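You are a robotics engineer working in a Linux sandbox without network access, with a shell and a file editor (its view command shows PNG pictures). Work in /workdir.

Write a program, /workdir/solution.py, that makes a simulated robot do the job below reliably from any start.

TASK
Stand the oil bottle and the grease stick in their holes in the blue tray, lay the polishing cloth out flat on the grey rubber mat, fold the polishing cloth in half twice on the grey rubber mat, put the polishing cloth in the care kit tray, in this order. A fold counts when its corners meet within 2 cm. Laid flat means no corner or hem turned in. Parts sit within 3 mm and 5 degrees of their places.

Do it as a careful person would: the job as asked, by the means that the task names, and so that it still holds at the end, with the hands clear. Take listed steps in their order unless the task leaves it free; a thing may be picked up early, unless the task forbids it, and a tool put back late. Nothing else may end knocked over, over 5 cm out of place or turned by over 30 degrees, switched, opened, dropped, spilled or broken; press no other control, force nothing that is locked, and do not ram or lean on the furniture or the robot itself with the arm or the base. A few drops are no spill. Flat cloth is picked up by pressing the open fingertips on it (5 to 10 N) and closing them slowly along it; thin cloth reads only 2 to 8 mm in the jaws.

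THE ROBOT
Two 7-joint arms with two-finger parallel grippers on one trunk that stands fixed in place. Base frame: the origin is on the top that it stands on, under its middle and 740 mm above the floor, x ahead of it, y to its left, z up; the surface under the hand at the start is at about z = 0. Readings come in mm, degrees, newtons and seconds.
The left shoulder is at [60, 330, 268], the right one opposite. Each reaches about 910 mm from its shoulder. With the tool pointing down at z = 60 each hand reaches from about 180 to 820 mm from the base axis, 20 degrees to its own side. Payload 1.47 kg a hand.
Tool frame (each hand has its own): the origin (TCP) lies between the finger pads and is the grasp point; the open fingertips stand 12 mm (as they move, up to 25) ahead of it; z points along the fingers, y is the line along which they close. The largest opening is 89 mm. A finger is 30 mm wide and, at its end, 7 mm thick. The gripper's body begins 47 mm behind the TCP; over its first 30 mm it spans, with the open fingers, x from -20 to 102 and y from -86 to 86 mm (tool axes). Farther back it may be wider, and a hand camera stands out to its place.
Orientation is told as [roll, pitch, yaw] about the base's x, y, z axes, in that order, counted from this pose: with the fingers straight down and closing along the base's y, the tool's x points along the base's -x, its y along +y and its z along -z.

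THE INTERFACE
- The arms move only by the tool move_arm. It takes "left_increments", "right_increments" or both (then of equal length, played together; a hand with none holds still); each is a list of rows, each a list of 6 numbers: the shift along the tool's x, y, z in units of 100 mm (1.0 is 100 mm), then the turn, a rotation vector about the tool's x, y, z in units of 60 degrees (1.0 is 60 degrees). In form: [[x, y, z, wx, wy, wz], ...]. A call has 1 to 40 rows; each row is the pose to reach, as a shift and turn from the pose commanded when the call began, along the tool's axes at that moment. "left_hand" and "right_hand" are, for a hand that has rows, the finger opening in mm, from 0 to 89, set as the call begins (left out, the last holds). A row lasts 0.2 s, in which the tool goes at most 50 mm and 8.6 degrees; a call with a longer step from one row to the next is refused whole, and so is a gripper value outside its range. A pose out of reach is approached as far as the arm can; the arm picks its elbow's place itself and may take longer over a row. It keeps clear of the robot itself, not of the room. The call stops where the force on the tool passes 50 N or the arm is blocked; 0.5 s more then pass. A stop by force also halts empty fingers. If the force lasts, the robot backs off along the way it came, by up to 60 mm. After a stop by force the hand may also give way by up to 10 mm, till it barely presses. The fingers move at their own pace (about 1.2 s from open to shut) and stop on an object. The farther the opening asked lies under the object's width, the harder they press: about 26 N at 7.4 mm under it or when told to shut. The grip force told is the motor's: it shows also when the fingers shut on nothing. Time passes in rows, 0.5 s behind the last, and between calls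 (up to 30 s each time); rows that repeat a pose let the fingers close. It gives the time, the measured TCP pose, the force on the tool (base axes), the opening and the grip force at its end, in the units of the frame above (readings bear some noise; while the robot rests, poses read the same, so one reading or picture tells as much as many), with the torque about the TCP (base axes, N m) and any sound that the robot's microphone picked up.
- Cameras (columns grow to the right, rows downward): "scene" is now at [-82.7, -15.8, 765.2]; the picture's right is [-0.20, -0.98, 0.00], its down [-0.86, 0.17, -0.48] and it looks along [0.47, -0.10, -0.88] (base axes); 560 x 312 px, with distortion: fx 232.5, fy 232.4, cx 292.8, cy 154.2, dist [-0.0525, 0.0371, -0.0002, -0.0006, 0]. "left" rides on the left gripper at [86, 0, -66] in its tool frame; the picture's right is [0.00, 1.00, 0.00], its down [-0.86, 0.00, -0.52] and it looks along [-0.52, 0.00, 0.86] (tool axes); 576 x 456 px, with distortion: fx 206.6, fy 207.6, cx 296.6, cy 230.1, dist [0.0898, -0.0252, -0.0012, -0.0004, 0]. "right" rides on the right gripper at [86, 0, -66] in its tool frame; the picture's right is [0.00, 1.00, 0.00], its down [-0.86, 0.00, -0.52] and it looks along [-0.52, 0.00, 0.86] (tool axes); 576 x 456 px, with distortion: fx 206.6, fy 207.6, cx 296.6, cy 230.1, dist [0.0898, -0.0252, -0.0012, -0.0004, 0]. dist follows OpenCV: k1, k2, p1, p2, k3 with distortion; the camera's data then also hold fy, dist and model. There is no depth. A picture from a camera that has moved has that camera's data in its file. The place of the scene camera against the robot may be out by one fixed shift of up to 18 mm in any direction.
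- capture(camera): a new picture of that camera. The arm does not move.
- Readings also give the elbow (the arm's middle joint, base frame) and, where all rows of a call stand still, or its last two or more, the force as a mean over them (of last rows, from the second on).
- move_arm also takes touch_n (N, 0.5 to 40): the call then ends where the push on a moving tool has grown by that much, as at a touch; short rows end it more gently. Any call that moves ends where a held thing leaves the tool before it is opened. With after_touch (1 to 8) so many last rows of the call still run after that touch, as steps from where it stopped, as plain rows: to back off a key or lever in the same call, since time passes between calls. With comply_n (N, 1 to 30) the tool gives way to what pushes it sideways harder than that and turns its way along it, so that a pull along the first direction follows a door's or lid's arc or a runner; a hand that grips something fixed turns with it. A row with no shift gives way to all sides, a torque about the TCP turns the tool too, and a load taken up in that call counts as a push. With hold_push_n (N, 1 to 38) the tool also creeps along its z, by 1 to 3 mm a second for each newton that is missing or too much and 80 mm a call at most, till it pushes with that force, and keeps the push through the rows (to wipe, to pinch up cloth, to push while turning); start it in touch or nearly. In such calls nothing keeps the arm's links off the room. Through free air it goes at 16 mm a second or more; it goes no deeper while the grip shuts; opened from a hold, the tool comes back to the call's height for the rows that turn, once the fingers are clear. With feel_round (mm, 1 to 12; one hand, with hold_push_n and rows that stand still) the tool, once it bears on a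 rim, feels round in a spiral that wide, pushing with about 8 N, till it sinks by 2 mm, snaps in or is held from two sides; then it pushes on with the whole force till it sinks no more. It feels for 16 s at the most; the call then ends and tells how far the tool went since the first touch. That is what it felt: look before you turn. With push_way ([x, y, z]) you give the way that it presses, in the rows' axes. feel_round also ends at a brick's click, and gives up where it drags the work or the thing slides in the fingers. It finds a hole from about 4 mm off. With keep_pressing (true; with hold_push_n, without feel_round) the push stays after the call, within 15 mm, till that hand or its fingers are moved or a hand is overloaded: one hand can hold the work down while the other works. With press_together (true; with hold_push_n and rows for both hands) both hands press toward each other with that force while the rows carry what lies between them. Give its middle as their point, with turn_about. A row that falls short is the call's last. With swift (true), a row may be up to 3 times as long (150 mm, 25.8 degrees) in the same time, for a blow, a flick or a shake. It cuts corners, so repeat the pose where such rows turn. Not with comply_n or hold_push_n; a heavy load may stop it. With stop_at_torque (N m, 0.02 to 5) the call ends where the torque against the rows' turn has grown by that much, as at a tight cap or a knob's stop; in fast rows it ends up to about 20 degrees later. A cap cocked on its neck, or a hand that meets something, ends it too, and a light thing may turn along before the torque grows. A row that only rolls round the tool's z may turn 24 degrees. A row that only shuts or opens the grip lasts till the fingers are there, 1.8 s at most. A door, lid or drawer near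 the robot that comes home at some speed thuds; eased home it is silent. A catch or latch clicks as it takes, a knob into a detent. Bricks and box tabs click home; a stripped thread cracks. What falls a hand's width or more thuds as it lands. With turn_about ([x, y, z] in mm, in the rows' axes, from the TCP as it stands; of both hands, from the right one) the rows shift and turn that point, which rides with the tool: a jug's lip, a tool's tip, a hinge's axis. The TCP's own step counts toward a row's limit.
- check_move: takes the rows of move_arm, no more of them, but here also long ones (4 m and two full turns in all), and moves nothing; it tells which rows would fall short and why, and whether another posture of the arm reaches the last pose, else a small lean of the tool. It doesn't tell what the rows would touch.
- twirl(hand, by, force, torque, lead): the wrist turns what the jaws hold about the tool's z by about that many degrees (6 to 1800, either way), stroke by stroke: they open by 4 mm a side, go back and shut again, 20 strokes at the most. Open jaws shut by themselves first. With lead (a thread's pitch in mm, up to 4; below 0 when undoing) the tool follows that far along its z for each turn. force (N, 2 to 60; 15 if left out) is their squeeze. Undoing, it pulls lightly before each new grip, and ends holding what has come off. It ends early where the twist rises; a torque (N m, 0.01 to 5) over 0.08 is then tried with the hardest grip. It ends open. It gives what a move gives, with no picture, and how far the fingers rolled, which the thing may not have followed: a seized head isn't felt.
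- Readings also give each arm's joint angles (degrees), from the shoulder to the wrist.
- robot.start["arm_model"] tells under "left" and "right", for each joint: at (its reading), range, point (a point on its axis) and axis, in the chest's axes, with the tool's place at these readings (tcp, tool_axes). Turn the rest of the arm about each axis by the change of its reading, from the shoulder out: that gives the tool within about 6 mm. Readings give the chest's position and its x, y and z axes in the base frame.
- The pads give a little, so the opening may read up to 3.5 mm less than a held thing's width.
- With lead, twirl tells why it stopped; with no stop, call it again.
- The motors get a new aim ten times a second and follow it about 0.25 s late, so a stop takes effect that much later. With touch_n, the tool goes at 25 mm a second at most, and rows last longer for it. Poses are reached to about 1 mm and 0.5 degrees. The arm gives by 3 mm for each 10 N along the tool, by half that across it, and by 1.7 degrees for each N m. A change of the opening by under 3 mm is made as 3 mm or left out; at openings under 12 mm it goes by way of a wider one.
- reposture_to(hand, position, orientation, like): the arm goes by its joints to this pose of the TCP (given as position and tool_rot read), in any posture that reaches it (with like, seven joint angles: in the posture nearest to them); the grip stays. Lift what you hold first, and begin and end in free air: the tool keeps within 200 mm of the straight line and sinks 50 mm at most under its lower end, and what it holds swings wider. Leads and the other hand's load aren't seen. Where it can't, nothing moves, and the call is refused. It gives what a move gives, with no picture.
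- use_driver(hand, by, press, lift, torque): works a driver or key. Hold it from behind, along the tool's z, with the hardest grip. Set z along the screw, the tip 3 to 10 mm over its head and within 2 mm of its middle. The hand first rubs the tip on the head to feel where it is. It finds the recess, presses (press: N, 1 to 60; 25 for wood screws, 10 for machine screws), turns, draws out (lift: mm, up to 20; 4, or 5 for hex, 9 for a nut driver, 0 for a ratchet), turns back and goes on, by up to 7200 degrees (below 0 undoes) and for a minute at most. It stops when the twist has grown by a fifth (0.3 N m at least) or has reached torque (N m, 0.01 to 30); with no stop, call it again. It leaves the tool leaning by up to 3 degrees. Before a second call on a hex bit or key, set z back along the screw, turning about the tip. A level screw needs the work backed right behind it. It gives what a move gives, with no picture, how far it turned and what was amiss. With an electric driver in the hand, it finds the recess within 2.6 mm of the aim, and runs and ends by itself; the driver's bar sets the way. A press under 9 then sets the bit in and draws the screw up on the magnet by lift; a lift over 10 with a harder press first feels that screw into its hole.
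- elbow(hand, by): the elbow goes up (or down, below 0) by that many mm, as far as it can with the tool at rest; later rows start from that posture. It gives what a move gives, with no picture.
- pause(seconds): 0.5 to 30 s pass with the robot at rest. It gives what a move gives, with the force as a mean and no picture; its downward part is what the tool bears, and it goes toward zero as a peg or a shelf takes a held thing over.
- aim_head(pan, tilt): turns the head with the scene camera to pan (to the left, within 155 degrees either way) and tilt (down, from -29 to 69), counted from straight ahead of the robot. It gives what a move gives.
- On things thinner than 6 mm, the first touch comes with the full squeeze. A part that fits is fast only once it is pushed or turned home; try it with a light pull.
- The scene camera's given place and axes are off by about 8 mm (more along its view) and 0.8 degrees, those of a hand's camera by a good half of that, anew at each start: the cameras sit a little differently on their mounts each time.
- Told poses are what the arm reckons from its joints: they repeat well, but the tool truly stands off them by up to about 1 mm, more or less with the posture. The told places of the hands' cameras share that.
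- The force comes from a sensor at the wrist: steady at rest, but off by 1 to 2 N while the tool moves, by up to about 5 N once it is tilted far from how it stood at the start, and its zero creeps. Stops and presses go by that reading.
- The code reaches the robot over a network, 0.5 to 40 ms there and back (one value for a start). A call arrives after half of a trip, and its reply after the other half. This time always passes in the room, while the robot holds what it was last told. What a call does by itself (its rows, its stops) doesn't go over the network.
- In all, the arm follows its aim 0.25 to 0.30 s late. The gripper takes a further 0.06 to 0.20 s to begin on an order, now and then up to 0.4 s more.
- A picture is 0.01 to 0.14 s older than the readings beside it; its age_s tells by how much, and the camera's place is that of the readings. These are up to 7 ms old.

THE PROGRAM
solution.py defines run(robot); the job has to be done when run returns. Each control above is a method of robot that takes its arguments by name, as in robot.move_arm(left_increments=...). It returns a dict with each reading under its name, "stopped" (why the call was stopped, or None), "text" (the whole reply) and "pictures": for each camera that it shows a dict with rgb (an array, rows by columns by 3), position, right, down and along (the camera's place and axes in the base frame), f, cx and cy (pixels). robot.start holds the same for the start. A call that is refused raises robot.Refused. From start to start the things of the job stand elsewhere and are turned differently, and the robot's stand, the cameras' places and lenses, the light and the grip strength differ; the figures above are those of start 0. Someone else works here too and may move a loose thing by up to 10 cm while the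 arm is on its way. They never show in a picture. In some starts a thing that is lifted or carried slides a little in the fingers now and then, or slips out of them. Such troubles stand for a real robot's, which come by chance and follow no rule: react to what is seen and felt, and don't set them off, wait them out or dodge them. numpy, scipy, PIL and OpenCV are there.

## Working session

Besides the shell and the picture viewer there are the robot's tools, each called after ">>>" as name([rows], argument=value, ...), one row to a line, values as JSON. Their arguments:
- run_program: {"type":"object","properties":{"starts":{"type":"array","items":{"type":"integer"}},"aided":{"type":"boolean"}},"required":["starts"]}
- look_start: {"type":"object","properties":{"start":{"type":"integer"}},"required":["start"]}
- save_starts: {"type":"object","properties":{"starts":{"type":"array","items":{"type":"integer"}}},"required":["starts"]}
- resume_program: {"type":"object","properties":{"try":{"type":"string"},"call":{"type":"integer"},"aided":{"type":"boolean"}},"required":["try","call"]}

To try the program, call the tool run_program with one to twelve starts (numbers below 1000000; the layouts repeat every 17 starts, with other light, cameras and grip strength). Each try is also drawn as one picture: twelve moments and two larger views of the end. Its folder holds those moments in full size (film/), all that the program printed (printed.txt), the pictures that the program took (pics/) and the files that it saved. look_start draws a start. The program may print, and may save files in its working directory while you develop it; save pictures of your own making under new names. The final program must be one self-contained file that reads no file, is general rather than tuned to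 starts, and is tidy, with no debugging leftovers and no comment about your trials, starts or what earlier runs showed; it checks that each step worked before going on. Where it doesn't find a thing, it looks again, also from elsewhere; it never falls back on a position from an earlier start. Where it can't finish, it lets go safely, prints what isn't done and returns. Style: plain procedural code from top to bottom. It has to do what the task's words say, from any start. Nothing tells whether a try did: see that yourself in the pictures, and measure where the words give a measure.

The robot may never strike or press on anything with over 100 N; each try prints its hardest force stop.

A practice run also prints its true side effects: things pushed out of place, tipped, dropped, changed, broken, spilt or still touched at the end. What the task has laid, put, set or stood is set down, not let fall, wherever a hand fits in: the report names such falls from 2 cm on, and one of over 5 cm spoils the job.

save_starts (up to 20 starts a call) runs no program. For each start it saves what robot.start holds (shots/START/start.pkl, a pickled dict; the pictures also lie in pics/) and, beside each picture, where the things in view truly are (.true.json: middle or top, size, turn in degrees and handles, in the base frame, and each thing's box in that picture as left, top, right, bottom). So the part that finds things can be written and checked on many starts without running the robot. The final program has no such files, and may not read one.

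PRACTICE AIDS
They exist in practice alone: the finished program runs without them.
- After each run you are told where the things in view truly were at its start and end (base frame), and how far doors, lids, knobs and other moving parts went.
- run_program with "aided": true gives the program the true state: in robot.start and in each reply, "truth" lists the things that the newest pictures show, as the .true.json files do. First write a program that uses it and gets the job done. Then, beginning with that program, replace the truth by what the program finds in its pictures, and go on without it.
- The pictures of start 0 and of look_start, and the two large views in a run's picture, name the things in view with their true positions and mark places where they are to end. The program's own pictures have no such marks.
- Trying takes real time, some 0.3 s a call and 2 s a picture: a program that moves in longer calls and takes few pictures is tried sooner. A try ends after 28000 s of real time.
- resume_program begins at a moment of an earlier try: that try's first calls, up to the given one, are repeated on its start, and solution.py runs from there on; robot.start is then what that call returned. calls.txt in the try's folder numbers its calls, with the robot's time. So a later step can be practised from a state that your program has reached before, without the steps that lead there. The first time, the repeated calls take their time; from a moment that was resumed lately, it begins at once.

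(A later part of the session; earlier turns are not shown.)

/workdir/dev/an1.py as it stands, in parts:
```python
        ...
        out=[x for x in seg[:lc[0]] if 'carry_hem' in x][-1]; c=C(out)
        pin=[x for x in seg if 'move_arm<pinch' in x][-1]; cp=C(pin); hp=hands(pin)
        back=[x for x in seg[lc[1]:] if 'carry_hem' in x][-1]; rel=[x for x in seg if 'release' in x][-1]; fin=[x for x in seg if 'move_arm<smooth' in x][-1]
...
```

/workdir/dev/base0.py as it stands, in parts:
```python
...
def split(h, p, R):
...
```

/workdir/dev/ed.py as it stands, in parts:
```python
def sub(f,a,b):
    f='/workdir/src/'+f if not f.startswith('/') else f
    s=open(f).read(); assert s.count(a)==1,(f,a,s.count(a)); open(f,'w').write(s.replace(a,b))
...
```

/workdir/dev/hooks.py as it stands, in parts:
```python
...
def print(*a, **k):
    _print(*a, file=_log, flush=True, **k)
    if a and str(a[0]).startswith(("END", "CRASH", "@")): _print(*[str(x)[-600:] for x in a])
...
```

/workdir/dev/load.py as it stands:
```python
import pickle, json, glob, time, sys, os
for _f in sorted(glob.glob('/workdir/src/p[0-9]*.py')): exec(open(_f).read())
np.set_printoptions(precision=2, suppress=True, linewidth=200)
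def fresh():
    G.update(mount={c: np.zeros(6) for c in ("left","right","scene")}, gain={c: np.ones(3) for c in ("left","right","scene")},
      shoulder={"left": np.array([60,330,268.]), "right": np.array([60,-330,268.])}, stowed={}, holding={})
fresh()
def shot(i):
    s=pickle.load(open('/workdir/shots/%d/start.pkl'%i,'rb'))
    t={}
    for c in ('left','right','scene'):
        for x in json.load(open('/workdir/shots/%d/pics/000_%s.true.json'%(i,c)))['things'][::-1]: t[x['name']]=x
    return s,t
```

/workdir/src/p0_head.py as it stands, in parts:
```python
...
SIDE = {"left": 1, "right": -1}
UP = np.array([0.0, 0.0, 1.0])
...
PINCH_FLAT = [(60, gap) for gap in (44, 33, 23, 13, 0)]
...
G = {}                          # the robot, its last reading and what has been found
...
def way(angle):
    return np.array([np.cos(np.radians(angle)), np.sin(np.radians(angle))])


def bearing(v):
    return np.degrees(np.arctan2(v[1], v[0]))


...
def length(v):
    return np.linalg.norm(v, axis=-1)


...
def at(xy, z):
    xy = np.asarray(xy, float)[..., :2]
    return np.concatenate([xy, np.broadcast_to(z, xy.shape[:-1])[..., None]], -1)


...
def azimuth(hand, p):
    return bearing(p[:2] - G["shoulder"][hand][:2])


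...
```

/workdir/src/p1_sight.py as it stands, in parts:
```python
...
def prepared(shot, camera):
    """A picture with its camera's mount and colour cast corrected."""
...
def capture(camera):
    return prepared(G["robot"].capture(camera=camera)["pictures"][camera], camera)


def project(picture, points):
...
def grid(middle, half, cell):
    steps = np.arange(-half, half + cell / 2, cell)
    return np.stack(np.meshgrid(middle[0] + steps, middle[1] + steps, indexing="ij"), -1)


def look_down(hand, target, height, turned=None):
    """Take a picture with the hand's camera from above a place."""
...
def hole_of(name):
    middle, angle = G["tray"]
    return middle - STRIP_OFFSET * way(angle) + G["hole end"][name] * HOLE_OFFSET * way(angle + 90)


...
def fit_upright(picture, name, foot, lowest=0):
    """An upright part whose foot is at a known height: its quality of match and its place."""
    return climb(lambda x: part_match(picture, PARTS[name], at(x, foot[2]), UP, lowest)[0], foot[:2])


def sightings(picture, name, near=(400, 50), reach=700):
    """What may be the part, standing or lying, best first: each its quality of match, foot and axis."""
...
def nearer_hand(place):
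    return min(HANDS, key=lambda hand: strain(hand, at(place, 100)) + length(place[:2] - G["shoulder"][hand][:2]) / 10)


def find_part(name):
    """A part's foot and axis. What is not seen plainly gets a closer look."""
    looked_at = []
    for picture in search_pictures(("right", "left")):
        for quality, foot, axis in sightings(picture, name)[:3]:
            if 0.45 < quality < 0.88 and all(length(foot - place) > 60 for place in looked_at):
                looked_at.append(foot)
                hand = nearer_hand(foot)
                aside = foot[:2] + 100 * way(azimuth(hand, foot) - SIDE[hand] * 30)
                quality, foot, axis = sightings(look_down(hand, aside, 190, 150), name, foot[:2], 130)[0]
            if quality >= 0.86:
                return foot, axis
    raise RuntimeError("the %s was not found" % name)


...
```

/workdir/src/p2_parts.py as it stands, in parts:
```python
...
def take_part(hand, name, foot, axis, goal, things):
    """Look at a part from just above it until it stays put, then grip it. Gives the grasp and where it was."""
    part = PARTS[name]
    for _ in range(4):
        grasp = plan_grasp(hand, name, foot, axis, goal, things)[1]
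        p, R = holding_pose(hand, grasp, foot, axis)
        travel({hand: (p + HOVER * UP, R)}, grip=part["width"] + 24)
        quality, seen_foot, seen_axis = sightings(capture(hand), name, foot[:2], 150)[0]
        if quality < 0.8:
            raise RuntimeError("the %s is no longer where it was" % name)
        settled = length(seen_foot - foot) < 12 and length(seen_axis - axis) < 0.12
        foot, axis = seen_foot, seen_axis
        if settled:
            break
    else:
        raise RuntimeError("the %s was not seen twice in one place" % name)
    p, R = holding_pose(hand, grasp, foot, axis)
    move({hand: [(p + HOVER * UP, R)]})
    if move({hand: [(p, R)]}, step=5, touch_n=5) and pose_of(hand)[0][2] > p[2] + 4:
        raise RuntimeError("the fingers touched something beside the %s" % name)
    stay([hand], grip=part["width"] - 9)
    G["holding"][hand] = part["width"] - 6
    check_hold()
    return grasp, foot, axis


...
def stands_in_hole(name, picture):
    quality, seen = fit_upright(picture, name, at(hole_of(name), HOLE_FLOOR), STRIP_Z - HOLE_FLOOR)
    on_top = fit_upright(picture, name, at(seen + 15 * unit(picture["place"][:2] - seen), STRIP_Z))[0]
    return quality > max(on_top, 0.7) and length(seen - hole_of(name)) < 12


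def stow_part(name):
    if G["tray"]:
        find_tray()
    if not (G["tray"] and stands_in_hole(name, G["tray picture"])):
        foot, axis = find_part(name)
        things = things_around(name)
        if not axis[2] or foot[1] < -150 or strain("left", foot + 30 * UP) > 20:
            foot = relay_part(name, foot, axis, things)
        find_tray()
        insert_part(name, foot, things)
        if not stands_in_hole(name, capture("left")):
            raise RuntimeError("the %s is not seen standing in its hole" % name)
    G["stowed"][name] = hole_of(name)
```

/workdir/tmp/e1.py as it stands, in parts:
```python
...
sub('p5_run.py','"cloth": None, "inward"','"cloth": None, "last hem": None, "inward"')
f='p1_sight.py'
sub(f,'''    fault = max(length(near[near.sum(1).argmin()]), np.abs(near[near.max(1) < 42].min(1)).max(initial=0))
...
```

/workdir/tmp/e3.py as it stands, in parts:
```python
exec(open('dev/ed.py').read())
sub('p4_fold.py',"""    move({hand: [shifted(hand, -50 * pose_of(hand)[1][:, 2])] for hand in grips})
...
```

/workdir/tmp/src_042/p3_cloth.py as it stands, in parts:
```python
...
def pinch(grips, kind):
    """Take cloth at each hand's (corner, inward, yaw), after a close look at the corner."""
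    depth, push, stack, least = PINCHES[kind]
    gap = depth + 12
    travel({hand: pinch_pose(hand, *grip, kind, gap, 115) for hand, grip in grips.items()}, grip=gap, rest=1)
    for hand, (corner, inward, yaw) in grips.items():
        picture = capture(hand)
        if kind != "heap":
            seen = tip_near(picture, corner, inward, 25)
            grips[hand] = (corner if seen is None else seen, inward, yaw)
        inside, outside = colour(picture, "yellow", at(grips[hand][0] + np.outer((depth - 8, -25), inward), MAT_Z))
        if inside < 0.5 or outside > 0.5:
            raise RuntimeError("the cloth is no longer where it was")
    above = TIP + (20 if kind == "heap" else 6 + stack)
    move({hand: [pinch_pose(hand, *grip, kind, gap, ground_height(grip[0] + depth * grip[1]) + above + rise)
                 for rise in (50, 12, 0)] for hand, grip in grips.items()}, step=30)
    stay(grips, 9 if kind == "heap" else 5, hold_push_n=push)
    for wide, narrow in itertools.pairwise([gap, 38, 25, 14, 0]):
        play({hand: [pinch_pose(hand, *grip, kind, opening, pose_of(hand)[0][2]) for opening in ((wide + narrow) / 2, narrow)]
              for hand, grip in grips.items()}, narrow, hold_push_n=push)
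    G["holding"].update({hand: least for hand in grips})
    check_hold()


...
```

View /workdir/tmp/a.png

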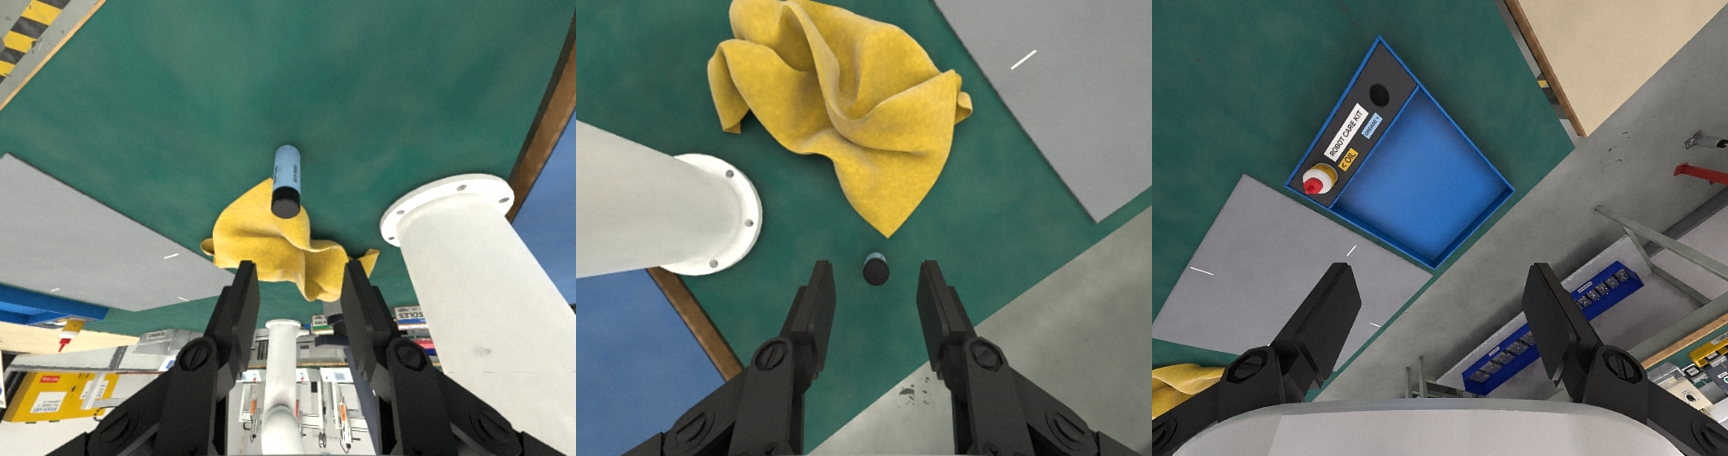

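```bash
cd /workdir; cat > tmp/e4.py <<'EOF'
exec(open('dev/ed.py').read())
sub('p1_sight.py','''                hand = nearer_hand(foot)
                aside = foot[:2] + 100 * way(azimuth(hand, foot) - SIDE[hand] * 30)
                quality, foot, axis = sightings(look_down(hand, aside, 190, 150), name, foot[:2], 130)[0]
''','''                quality, foot, axis = sightings(look_aslant(nearer_hand(foot), foot), name, foot[:2], 130)[0]
''')
sub('p1_sight.py','''def find_part(name):''','''def look_aslant(hand, place):
    """A picture that shows the side of what stands at a place. From above, a black cap looks like a hole."""
    return look_down(hand, place[:2] + 100 * way(azimuth(hand, place) - SIDE[hand] * 30), 190, 150)


def find_part(name):''')
sub('p2_parts.py','''        quality, seen_foot, seen_axis = sightings(capture(hand), name, foot[:2], 150)[0]
        if quality < 0.8:
''','''        picture = capture(hand)
        quality, seen_foot, seen_axis = sightings(picture, name, foot[:2], 150)[0]
        if quality < 0.8 and axis[2]:
            quality, seen = fit_upright(picture, name, foot)
            seen_foot, seen_axis = at(seen, foot[2]), UP
        if quality < 0.8:
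''')
sub('p2_parts.py','''    if not (G["tray"] and stands_in_hole(name, G["tray picture"])):
''','''    if not (G["tray"] and stands_in_hole(name, G["tray picture"]) and stands_in_hole(name, look_aslant("left", hole_of(name)))):
''')
EOF
python3 tmp/e4.py; cat > tmp/t6.py <<'EOF'
exec(open('/workdir/dev/load.py').read())
import glob,pickle
for n in (19,23,27):
    d=pickle.load(open(glob.glob('/workdir/runs/087_start106/v%03d*'%n)[0],'rb')); G.update(d['G']); G['reading']=d['reading']
    pic=prepared(d['pic'],d['cam']); print(fit_upright(pic,'grease stick',np.array([253.8,-350.3,0])),fit_upright(pic,'grease stick',np.array([283.8,-400.3,0])), d['reading']['right_tool_rot'])
print([ (j['range']) if isinstance(j,dict) else j for j in [shot(0)[0]['arm_model']['left']['range']]])
EOF
python3 tmp/t6.py; cat dev/tv2.py; python3 - <<'EOF'
import glob,re
out=[]
for s in (102,103,104,107,109,112,108,106):
    L=open('/workdir/runs/087_start%d/log.txt'%s).read().split('\n')
    for k,l in enumerate(L):
        if l.startswith(('# shaken','# relaid')) and 0.8<float(l.split('open')[1])<0.985:
            n=[x for x in L[k:] if 'PIC' in x]
            if n and 'find_cloth' in n[0]: out.append('runs/087_start%d/%s.pkl'%(s,n[0].split()[1]))
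print(' '.join(out)); open('/workdir/tmp/list.txt','w').write(' '.join(out))
EOF
python3 dev/tv2.py 5 260 1.5 $(cat tmp/list.txt)
```

```text
(np.float64(0.7701742470395534), array([ 254.91, -349.67])) (np.float64(0.31285304539933423), array([ 299.24, -346.43])) [-0.3, 32.0, -81.0]
(np.float64(0.7631322014265652), array([ 254.42, -349.85])) (np.float64(0.05358398344776061), array([ 269.03, -394.32])) [-0.2, 32.3, -81.0]
(np.float64(0.8098349924470113), array([ 254.35, -349.55])) (np.float64(0.05307540114059327), array([ 271.76, -394.3 ])) [0.2, 31.7, -80.7]
[[[-175.0, 175.0], [-116.0, 118.0], [-175.0, 175.0], [-3.0, 181.0], [-175.0, 175.0], [-95.0, 178.0], [-175.0, 175.0]]]
# tv2.py cols half cell files... -> tmp/a.png top views about the true cloth centre (x up, y left)
exec(open('/workdir/dev/load.py').read())
def view(f,half,cell,mid=None,z=4):
    d=pickle.load(open(f,'rb')); G.update(d['G']); pic=prepared(d['pic'],d['cam'])
    t=[x for x in d['truth'] or [] if x['name']=='polishing cloth']
    t=t[0] if t else d['all'].get('polishing cloth')
    if mid is None: mid=t['centre'][:2] if t and half>150 else d['reading'][d['cam']+'_position'][:2] if t else G['cloth']
    ground=grid(mid,half,cell); rc=project(pic,at(ground,z))
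    im=np.stack([map_coordinates(pic['rgb'][...,k],rc,order=1) for k in (2,1,0)],-1).clip(0,255).astype(np.uint8).copy()
    for k,c in enumerate(t['own_corners'] if t else []):
        cv2.circle(im,tuple(np.int32(np.round((np.array(c[:2])-ground[0,0])/cell))[::-1].tolist()),4,[(0,0,255),(255,0,0),(255,0,255),(0,0,0)][k],1,cv2.LINE_AA)
    im=im[::-1,::-1].copy()
    lab=f.split('/')[-2].replace('_start',':')+' '+os.path.basename(f)[1:6]+' '+os.path.basename(f)[7:-4].replace('look_at_cloth-','')[:14]
    cv2.putText(im,lab,(3,12),0,0.4,(0,0,0),3);cv2.putText(im,lab,(3,12),0,0.4,(255,255,255),1)
    return im
def sheet(ims,cols):
    while len(ims)%cols: ims.append(np.zeros_like(ims[0]))
    cv2.imwrite('/workdir/tmp/a.png',np.vstack([np.hstack(ims[k:k+cols]) for k in range(0,len(ims),cols)]))
if __name__=='__main__' and len(sys.argv)>4:
    sheet([view(f,float(sys.argv[2]),float(sys.argv[3])) for f in sys.argv[4:]],int(sys.argv[1]))
runs/087_start102/v032_l_look_at_cloth-find_cloth-flatt.pkl runs/087_start102/v038_l_look_at_cloth-find_cloth-flatt.pkl runs/087_start102/v060_l_look_at_cloth-find_cloth-flatt.pkl runs/087_start103/v036_l_look_at_cloth-find_cloth-flatt.pkl runs/087_start103/v042_l_look_at_cloth-find_cloth-flatt.pkl runs/087_start103/v048_l_look_at_cloth-find_cloth-flatt.pkl runs/087_start103/v054_l_look_at_cloth-find_cloth-flatt.pkl runs/087_start104/v034_l_look_at_cloth-find_cloth-flatt.pkl runs/087_start104/v040_l_look_at_cloth-find_cloth-flatt.pkl runs/087_start107/v062_l_look_at_cloth-find_cloth-flatt.pkl runs/087_start109/v031_l_look_at_cloth-find_cloth-flatt.pkl runs/087_start109/v040_l_look_at_cloth-find_cloth-flatt.pkl runs/087_start109/v057_l_look_at_cloth-find_cloth-flatt.pkl runs/087_start112/v031_l_look_at_cloth-find_cloth-flatt.pkl runs/087_start112/v042_l_look_at_cloth-find_cloth-flatt.pkl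 runs/087_start112/v045_l_look_at_cloth-find_cloth-flatt.pkl runs/087_start112/v048_l_look_at_cloth-find_cloth-flatt.pkl runs/087_start108/v059_l_look_at_cloth-find_cloth-flatt.pkl
```

View /workdir/tmp/a.png

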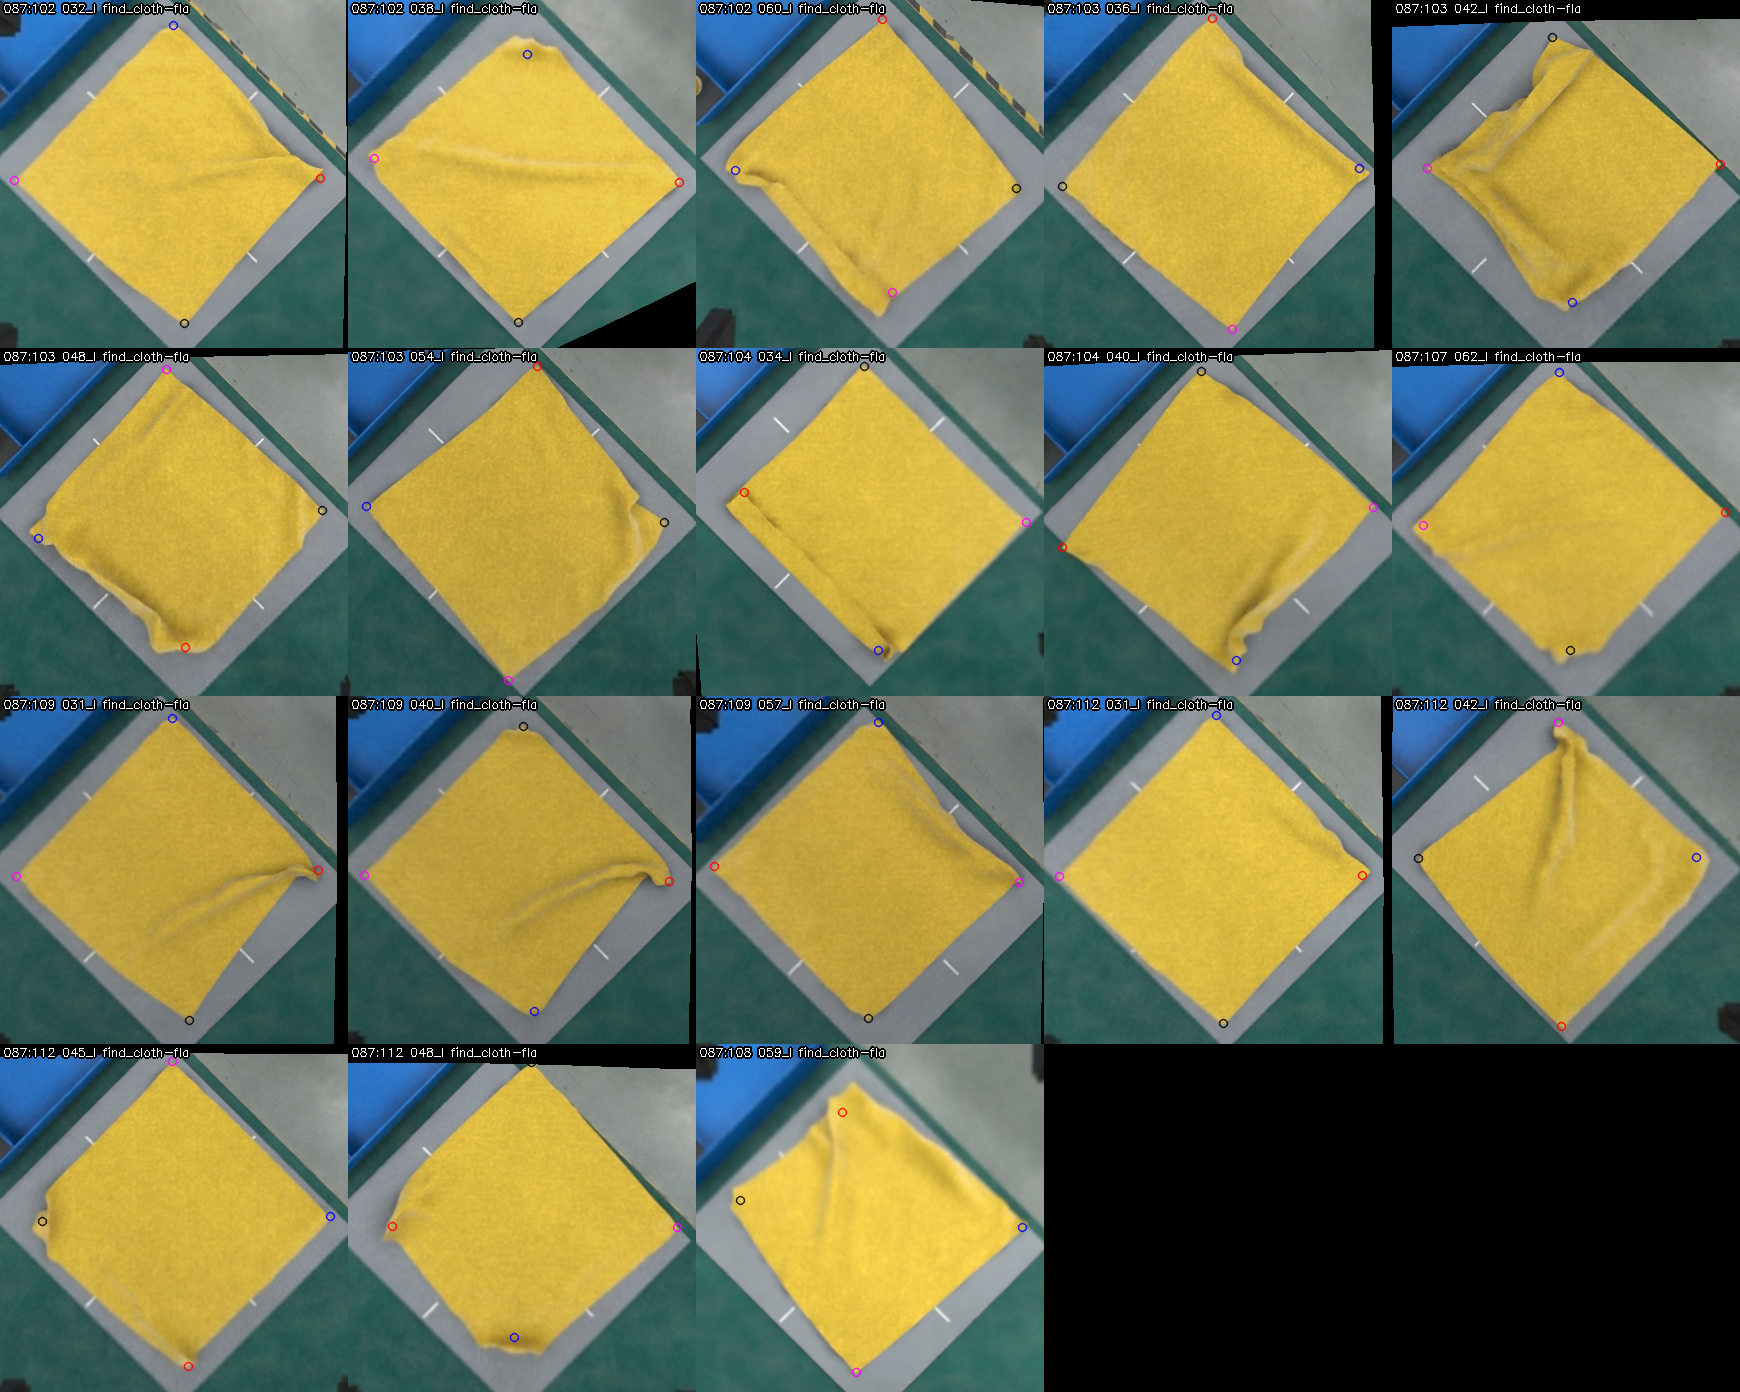

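```bash
cd /workdir
cat > dev/pk2.py <<'EOF'
# pk2.py kind cols cell globs -> rectified close-ups of the folded corner, hems to the top and right
exec(open('/workdir/dev/load.py').read())
def packet(d):
    G.update(d['G']); t=d['all']['polishing cloth']; c=np.array(t['own_corners'],float); mid=np.array(t['centre'][:2]); body=G['body']
    across=way(bearing(body)+90); loose=np.sign((c[:,:2].mean(0)-mid)@across)*across
    if 'tops' in G and len(G['tops'])==2:
        t1,t2=G['tops']; c=c[np.argsort(np.where(t2,np.where(t1,3,2),np.where(t1,0,1)))]
    else: c=c[np.argsort(c[:,2])]
    return c,body,loose
def rectified(f,cell,half=60,marks=True,gain=3):
    d=pickle.load(open(f,'rb')); c,body,loose=packet(d); pic=prepared(d['pic'],d['cam'])
    mid=c[:,:2].mean(0)-28*(body+loose); g=grid((0,0),half,cell); ground=mid-g[...,:1]*body+g[...,1:]*loose
    rc=project(pic,at(ground,8)); im=np.stack([map_coordinates(pic['rgb'][...,k],rc,order=3) for k in (2,1,0)],-1)
    m=np.median(im[len(im)//2:,:len(im)//2],(0,1)); im=((im-m)*gain+m*0.8).clip(0,255).astype(np.uint8).copy()
    for k,q in enumerate(c):
        hit=pic['place']+(q-pic['place'])*(8-pic['place'][2])/(q[2]-pic['place'][2]); l=np.array([(hit[:2]-mid)@loose,-(hit[:2]-mid)@body])
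        if marks: cv2.circle(im,tuple(np.int32((l+half)/cell).tolist()),3,[(255,0,0),(0,160,0),(255,255,255),(0,0,255)][k],1,cv2.LINE_AA)
    lab='%s %s %.0f'%(f.split('/')[-2].replace('_start',':'),G.get('tag',''),max(length(a-b) for a in c for b in c))
    cv2.putText(im,lab,(3,len(im)-5),0,0.45,(0,0,0),3);cv2.putText(im,lab,(3,len(im)-5),0,0.45,(255,255,255),1)
    return im
def sheet(ims,cols):
    while len(ims)%cols: ims.append(np.zeros_like(ims[0]))
    cv2.imwrite('/workdir/tmp/a.png',np.vstack([np.hstack(ims[k:k+cols]) for k in range(0,len(ims),cols)]))
if sys.argv[0].endswith('pk2.py'):
    sheet([rectified(f,float(sys.argv[3])) for r in sys.argv[4:] for f in sorted(glob.glob('/workdir/runs/%s/v*%s*.pkl'%(r,sys.argv[1])))],int(sys.argv[2]))
EOF
python3 dev/pk2.py peek 6 0.42 '087_start*'
```

```text
(no output)
```

View /workdir/tmp/a.png

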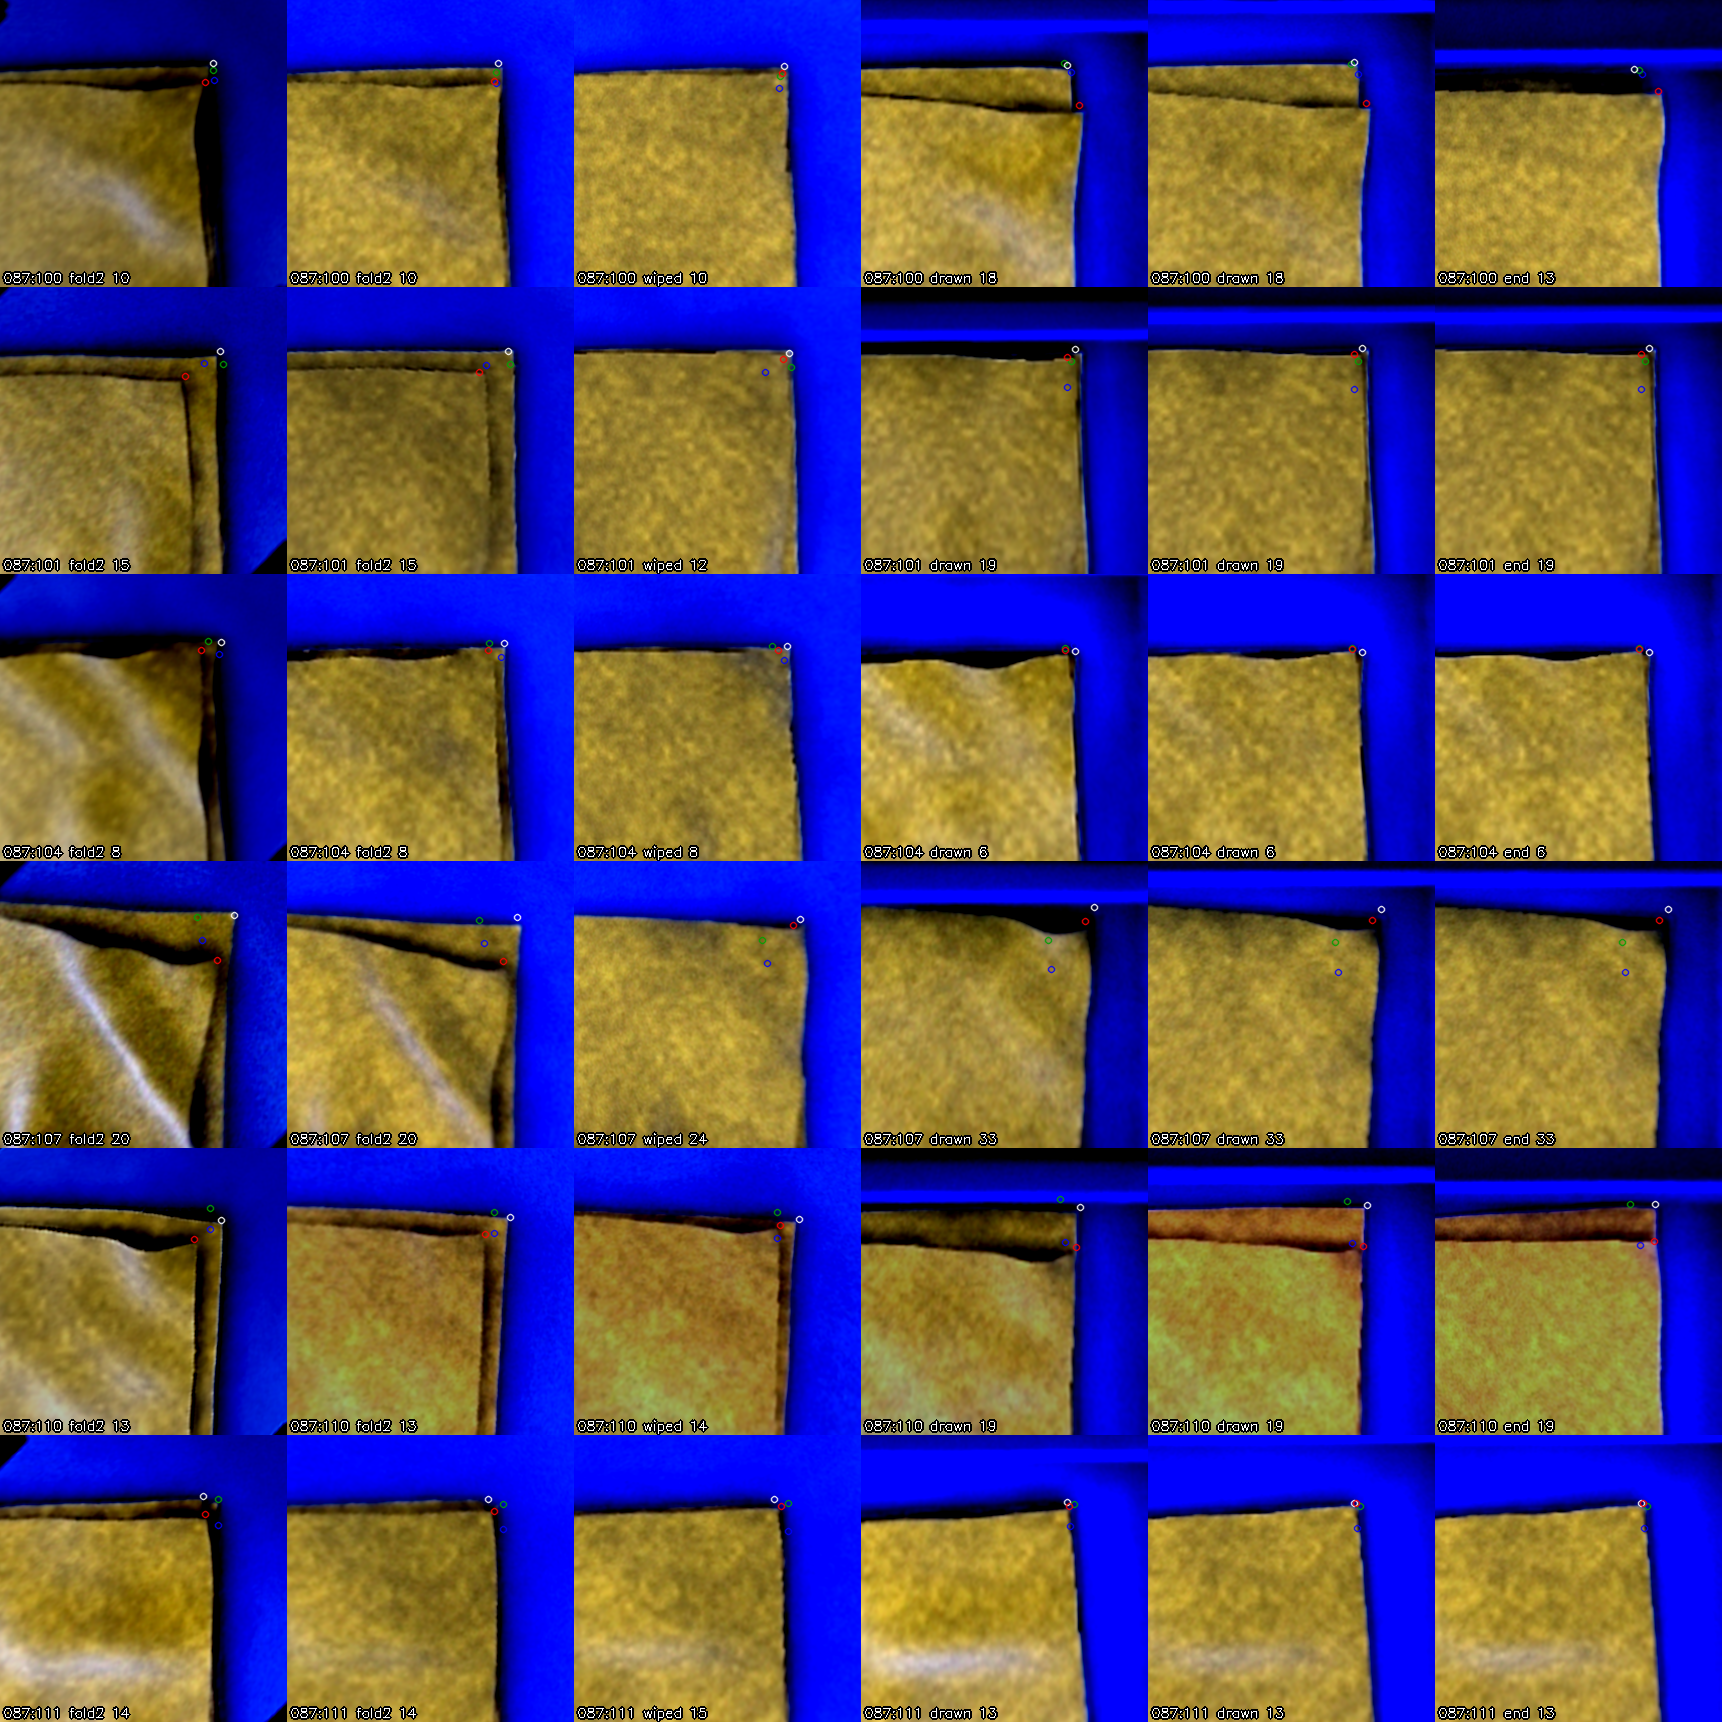

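```bash
cd /workdir; cat > tmp/t7.py <<'EOF'
import pickle,glob,numpy as np,cv2,sys
ims=[]
for s in (100,101,104,107,110,111):
    for f in sorted(glob.glob('/workdir/runs/087_start%d/v*take_up*.pkl'%s)):
        d=pickle.load(open(f,'rb')); im=d['pic']['rgb'][140:330,180:420,::-1]; im=cv2.resize(im,None,fx=2.4,fy=2.4,interpolation=cv2.INTER_CUBIC)
        cv2.putText(im,'%d gap %.1f'%(s,d['reading']['left_finger_gap']),(5,20),0,0.7,(255,255,255),2); ims.append(im)
cv2.imwrite('/workdir/tmp/a.png',np.vstack([np.hstack(ims[:3]),np.hstack(ims[3:6])]))
EOF
python3 tmp/t7.py; for s in 100 101 104 107 110 111; do echo == $s; grep -B11 -A4 '^# pinched' runs/087_start$s/log.txt | grep move_arm | sed 's/ C \[.* top/ top/; s/move_arm<//' | cut -c1-130; done
```

```text
== 100
  442.7 travel | l [382.5  81.5 150.2] [ 0  0 85] F[0 0 0] g88.4/0  
  444.4 travel | l [518.    4.  111.3] [ 0  0 93] F[0 0 0] g53.6/0  
  446.3 close_on | l [519.2   4.7  42.6] [ 4  0 93] F[ 0 -1  0] g53.6/0  top 33 open 0.26
  448.1 press_on | l [519.7   5.1  26.5] [ 4  0 93] F[0 3 8] g54.3/2  top 23 open 0.27
  449.0 close_on | l [511.5   4.6  27. ] [ 4  0 93] F[6 1 7] g54.3/3  top 21 open 0.26
  449.9 close_on | l [505.3   3.3  29.2] [ 5  0 93] F[6 1 7] g40.3/3  top 22 open 0.26
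  450.9 close_on | l [500.1   3.   29.9] [ 7  0 94] F[6 1 8] g27.3/2  top 22 open 0.25
  452.3 close_on | l [497.    3.   30.2] [12  0 94] F[7 0 8] g14.8/5  top 25 open 0.25
  453.7 close_on | l [491.9   3.1  29.8] [13  0 93] F[6 1 9] g12.7/21  top 25 open 0.25
  454.7 take_up | l [485.6   3.   36.8] [14  0 93] F[ 0 -1  0] g12.7/20  top 32 open 0.25
== 101
  482.7 travel | l [527.5   3.6 110.1] [ 0  0 91] F[0 0 0] g62.1/0  
  484.7 close_on | l [527.6   4.2  39.8] [ 4  0 91] F[0 0 0] g62.1/0  top 37 open 0.26
  486.4 press_on | l [528.5   4.2  25.4] [ 4  0 91] F[0 1 8] g62.8/2  top 37 open 0.26
  487.4 close_on | l [521.4   4.1  25.3] [ 3  0 91] F[4 0 7] g63.2/3  top 37 open 0.26
  488.3 close_on | l [512.    3.9  25.2] [ 3  0 91] F[6 0 8] g63.7/4  top 38 open 0.25
  489.3 close_on | l [503.1   3.8  28.1] [ 4  0 91] F[4 0 8] g47.1/2  top 38 open 0.25
  490.2 close_on | l [498.1   3.4  29.7] [ 6  0 91] F[6 0 7] g33.1/2  top 38 open 0.25
  491.3 close_on | l [493.3   3.3  30.3] [ 9  0 91] F[ 6 -1  9] g18.9/2  top 38 open 0.24
  492.9 close_on | l [487.7   3.2  30.2] [13  0 91] F[8 0 8] g12.9/26  top 37 open 0.23
  493.8 take_up | l [480.9   3.6  36.7] [14  0 91] F[ 0 -1  0] g12.0/23  top 37 open 0.23
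== 104
  656.3 close_on | l [523.9  -0.8  41.5] [ 5  0 91] F[0 0 0] g54.0/0  top 37 open 0.26
  658.1 press_on | l [524.8  -0.9  25.9] [ 4  0 91] F[-1  2  8] g55.1/3  top 36 open 0.25
  659.0 press_on | l [524.7  -0.9  25.8] [ 4  0 91] F[-1  2  9] g55.1/2  top 37 open 0.25
  660.0 press_on | l [524.6  -1.   25.7] [ 4  0 91] F[-2  3 10] g55.1/3  top 39 open 0.25
  661.0 close_on | l [516.3  -0.9  26.2] [ 3  0 91] F[5 1 6] g54.7/3  top 38 open 0.25
  662.0 close_on | l [510.   -0.9  28.2] [ 4  0 91] F[5 0 6] g40.7/2  top 38 open 0.25
  663.0 close_on | l [504.3  -1.4  29.3] [ 7  0 91] F[5 2 8] g27.7/3  top 38 open 0.25
  663.9 close_on | l [501.7  -1.4  29.4] [12  0 91] F[5 2 9] g14.4/5  top 38 open 0.24
  665.5 close_on | l [496.   -1.5  28.8] [13  0 91] F[5 1 7] g7.2/18  top 35 open 0.23
  666.5 take_up | l [490.1  -0.9  35.9] [14  0 91] F[ 0  1 -1] g7.2/16  top 39 open 0.22
== 107
  931.1 close_on | l [532.   -2.8  39.1] [ 4  0 89] F[0 0 1] g62.4/0  top 36 open 0.27
  932.9 press_on | l [532.9  -3.   25.5] [ 4  0 89] F[0 0 7] g63.2/2  top 35 open 0.27
  933.8 press_on | l [533.7  -3.2  25. ] [ 4  0 89] F[0 1 9] g63.6/3  top 35 open 0.27
  934.7 close_on | l [525.   -3.   25.3] [ 3  0 89] F[5 0 7] g63.6/3  top 37 open 0.27
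  935.6 close_on | l [514.7  -2.9  25.1] [ 2  0 89] F[6 0 8] g64.0/4  top 39 open 0.26
  936.6 close_on | l [507.8  -2.7  28.1] [ 4  0 89] F[5 0 9] g47.2/2  top 39 open 0.26
  937.5 close_on | l [502.   -2.7  29.9] [ 5  0 89] F[6 0 9] g30.8/3  top 39 open 0.26
  938.4 close_on | l [496.5  -3.   30.1] [ 9  0 89] F[ 7 -2  8] g16.4/4  top 40 open 0.24
  939.9 close_on | l [490.   -5.4  31.6] [12  1 89] F[ 6 -4 11] g4.8/18  top 38 open 0.23
  941.3 take_up | l [484.9  -3.3  38.5] [13  0 89] F[ 0 -2  3] g2.8/28  top 38 open 0.22
== 110
  810.5 travel | l [447.3  31.5 149.8] [ 0  0 -9] F[0 0 0] g88.8/0  
  814.0 travel | l [565.  -28.  112.1] [ 0  0 90] F[0 0 0] g53.7/0  
  816.0 close_on | l [567.2 -27.4  41.8] [ 5  0 90] F[0 0 0] g53.7/0  top 22 open 0.27
  817.7 press_on | l [567.2 -27.4  27.2] [ 4  0 90] F[-1  2  8] g54.9/2  top 19 open 0.27
  818.6 close_on | l [558.9 -27.1  27.6] [ 4  0 90] F[5 1 6] g54.9/3  top 22 open 0.27
  819.6 close_on | l [552.8 -27.1  29.2] [ 5  0 90] F[5 0 6] g40.8/3  top 22 open 0.27
  820.5 close_on | l [547.8 -27.2  30.5] [ 7  0 90] F[5 1 7] g27.6/2  top 21 open 0.27
  822.0 close_on | l [544.7 -27.2  30.4] [12  0 90] F[7 0 8] g14.1/4  top 21 open 0.26
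  823.5 close_on | l [538.8 -27.   29.4] [13  0 90] F[6 0 8] g6.3/11  top 27 open 0.24
  825.0 take_up | l [532.8 -27.6  36.7] [14  0 90] F[0 0 0] g2.4/28  top 33 open 0.23
== 111
  484.5 travel | l [572.1 -27.7 109.9] [ 0  0 92] F[0 0 0] g62.0/0  
  486.5 close_on | l [573.  -26.7  39.5] [ 4  0 92] F[0 0 0] g62.0/0  top 22 open 0.26
  488.3 press_on | l [573.7 -26.9  25.3] [ 4  0 92] F[-1  2  8] g62.9/3  top 22 open 0.26
  489.2 close_on | l [566.1 -26.6  25.6] [ 3  0 92] F[5 0 6] g62.9/3  top 22 open 0.26
  490.2 close_on | l [556.4 -27.   25.5] [ 3  0 92] F[5 0 7] g63.1/3  top 30 open 0.25
  491.2 close_on | l [548.5 -27.5  28.1] [ 4  0 92] F[6 0 8] g47.2/3  top 30 open 0.25
  492.2 close_on | l [543.  -27.5  29.9] [ 6  0 92] F[6 0 8] g33.2/3  top 31 open 0.25
  493.2 close_on | l [538.3 -28.   30.6] [10  0 92] F[6 0 9] g18.8/2  top 36 open 0.24
  494.9 close_on | l [532.9 -28.3  32.2] [13  0 92] F[ 7 -1 10] g9.7/27  top 38 open 0.23
  495.9 take_up | l [527.8 -28.6  39.8] [14  0 92] F[ 1 -1  4] g6.4/19  top 43 open 0.22
```

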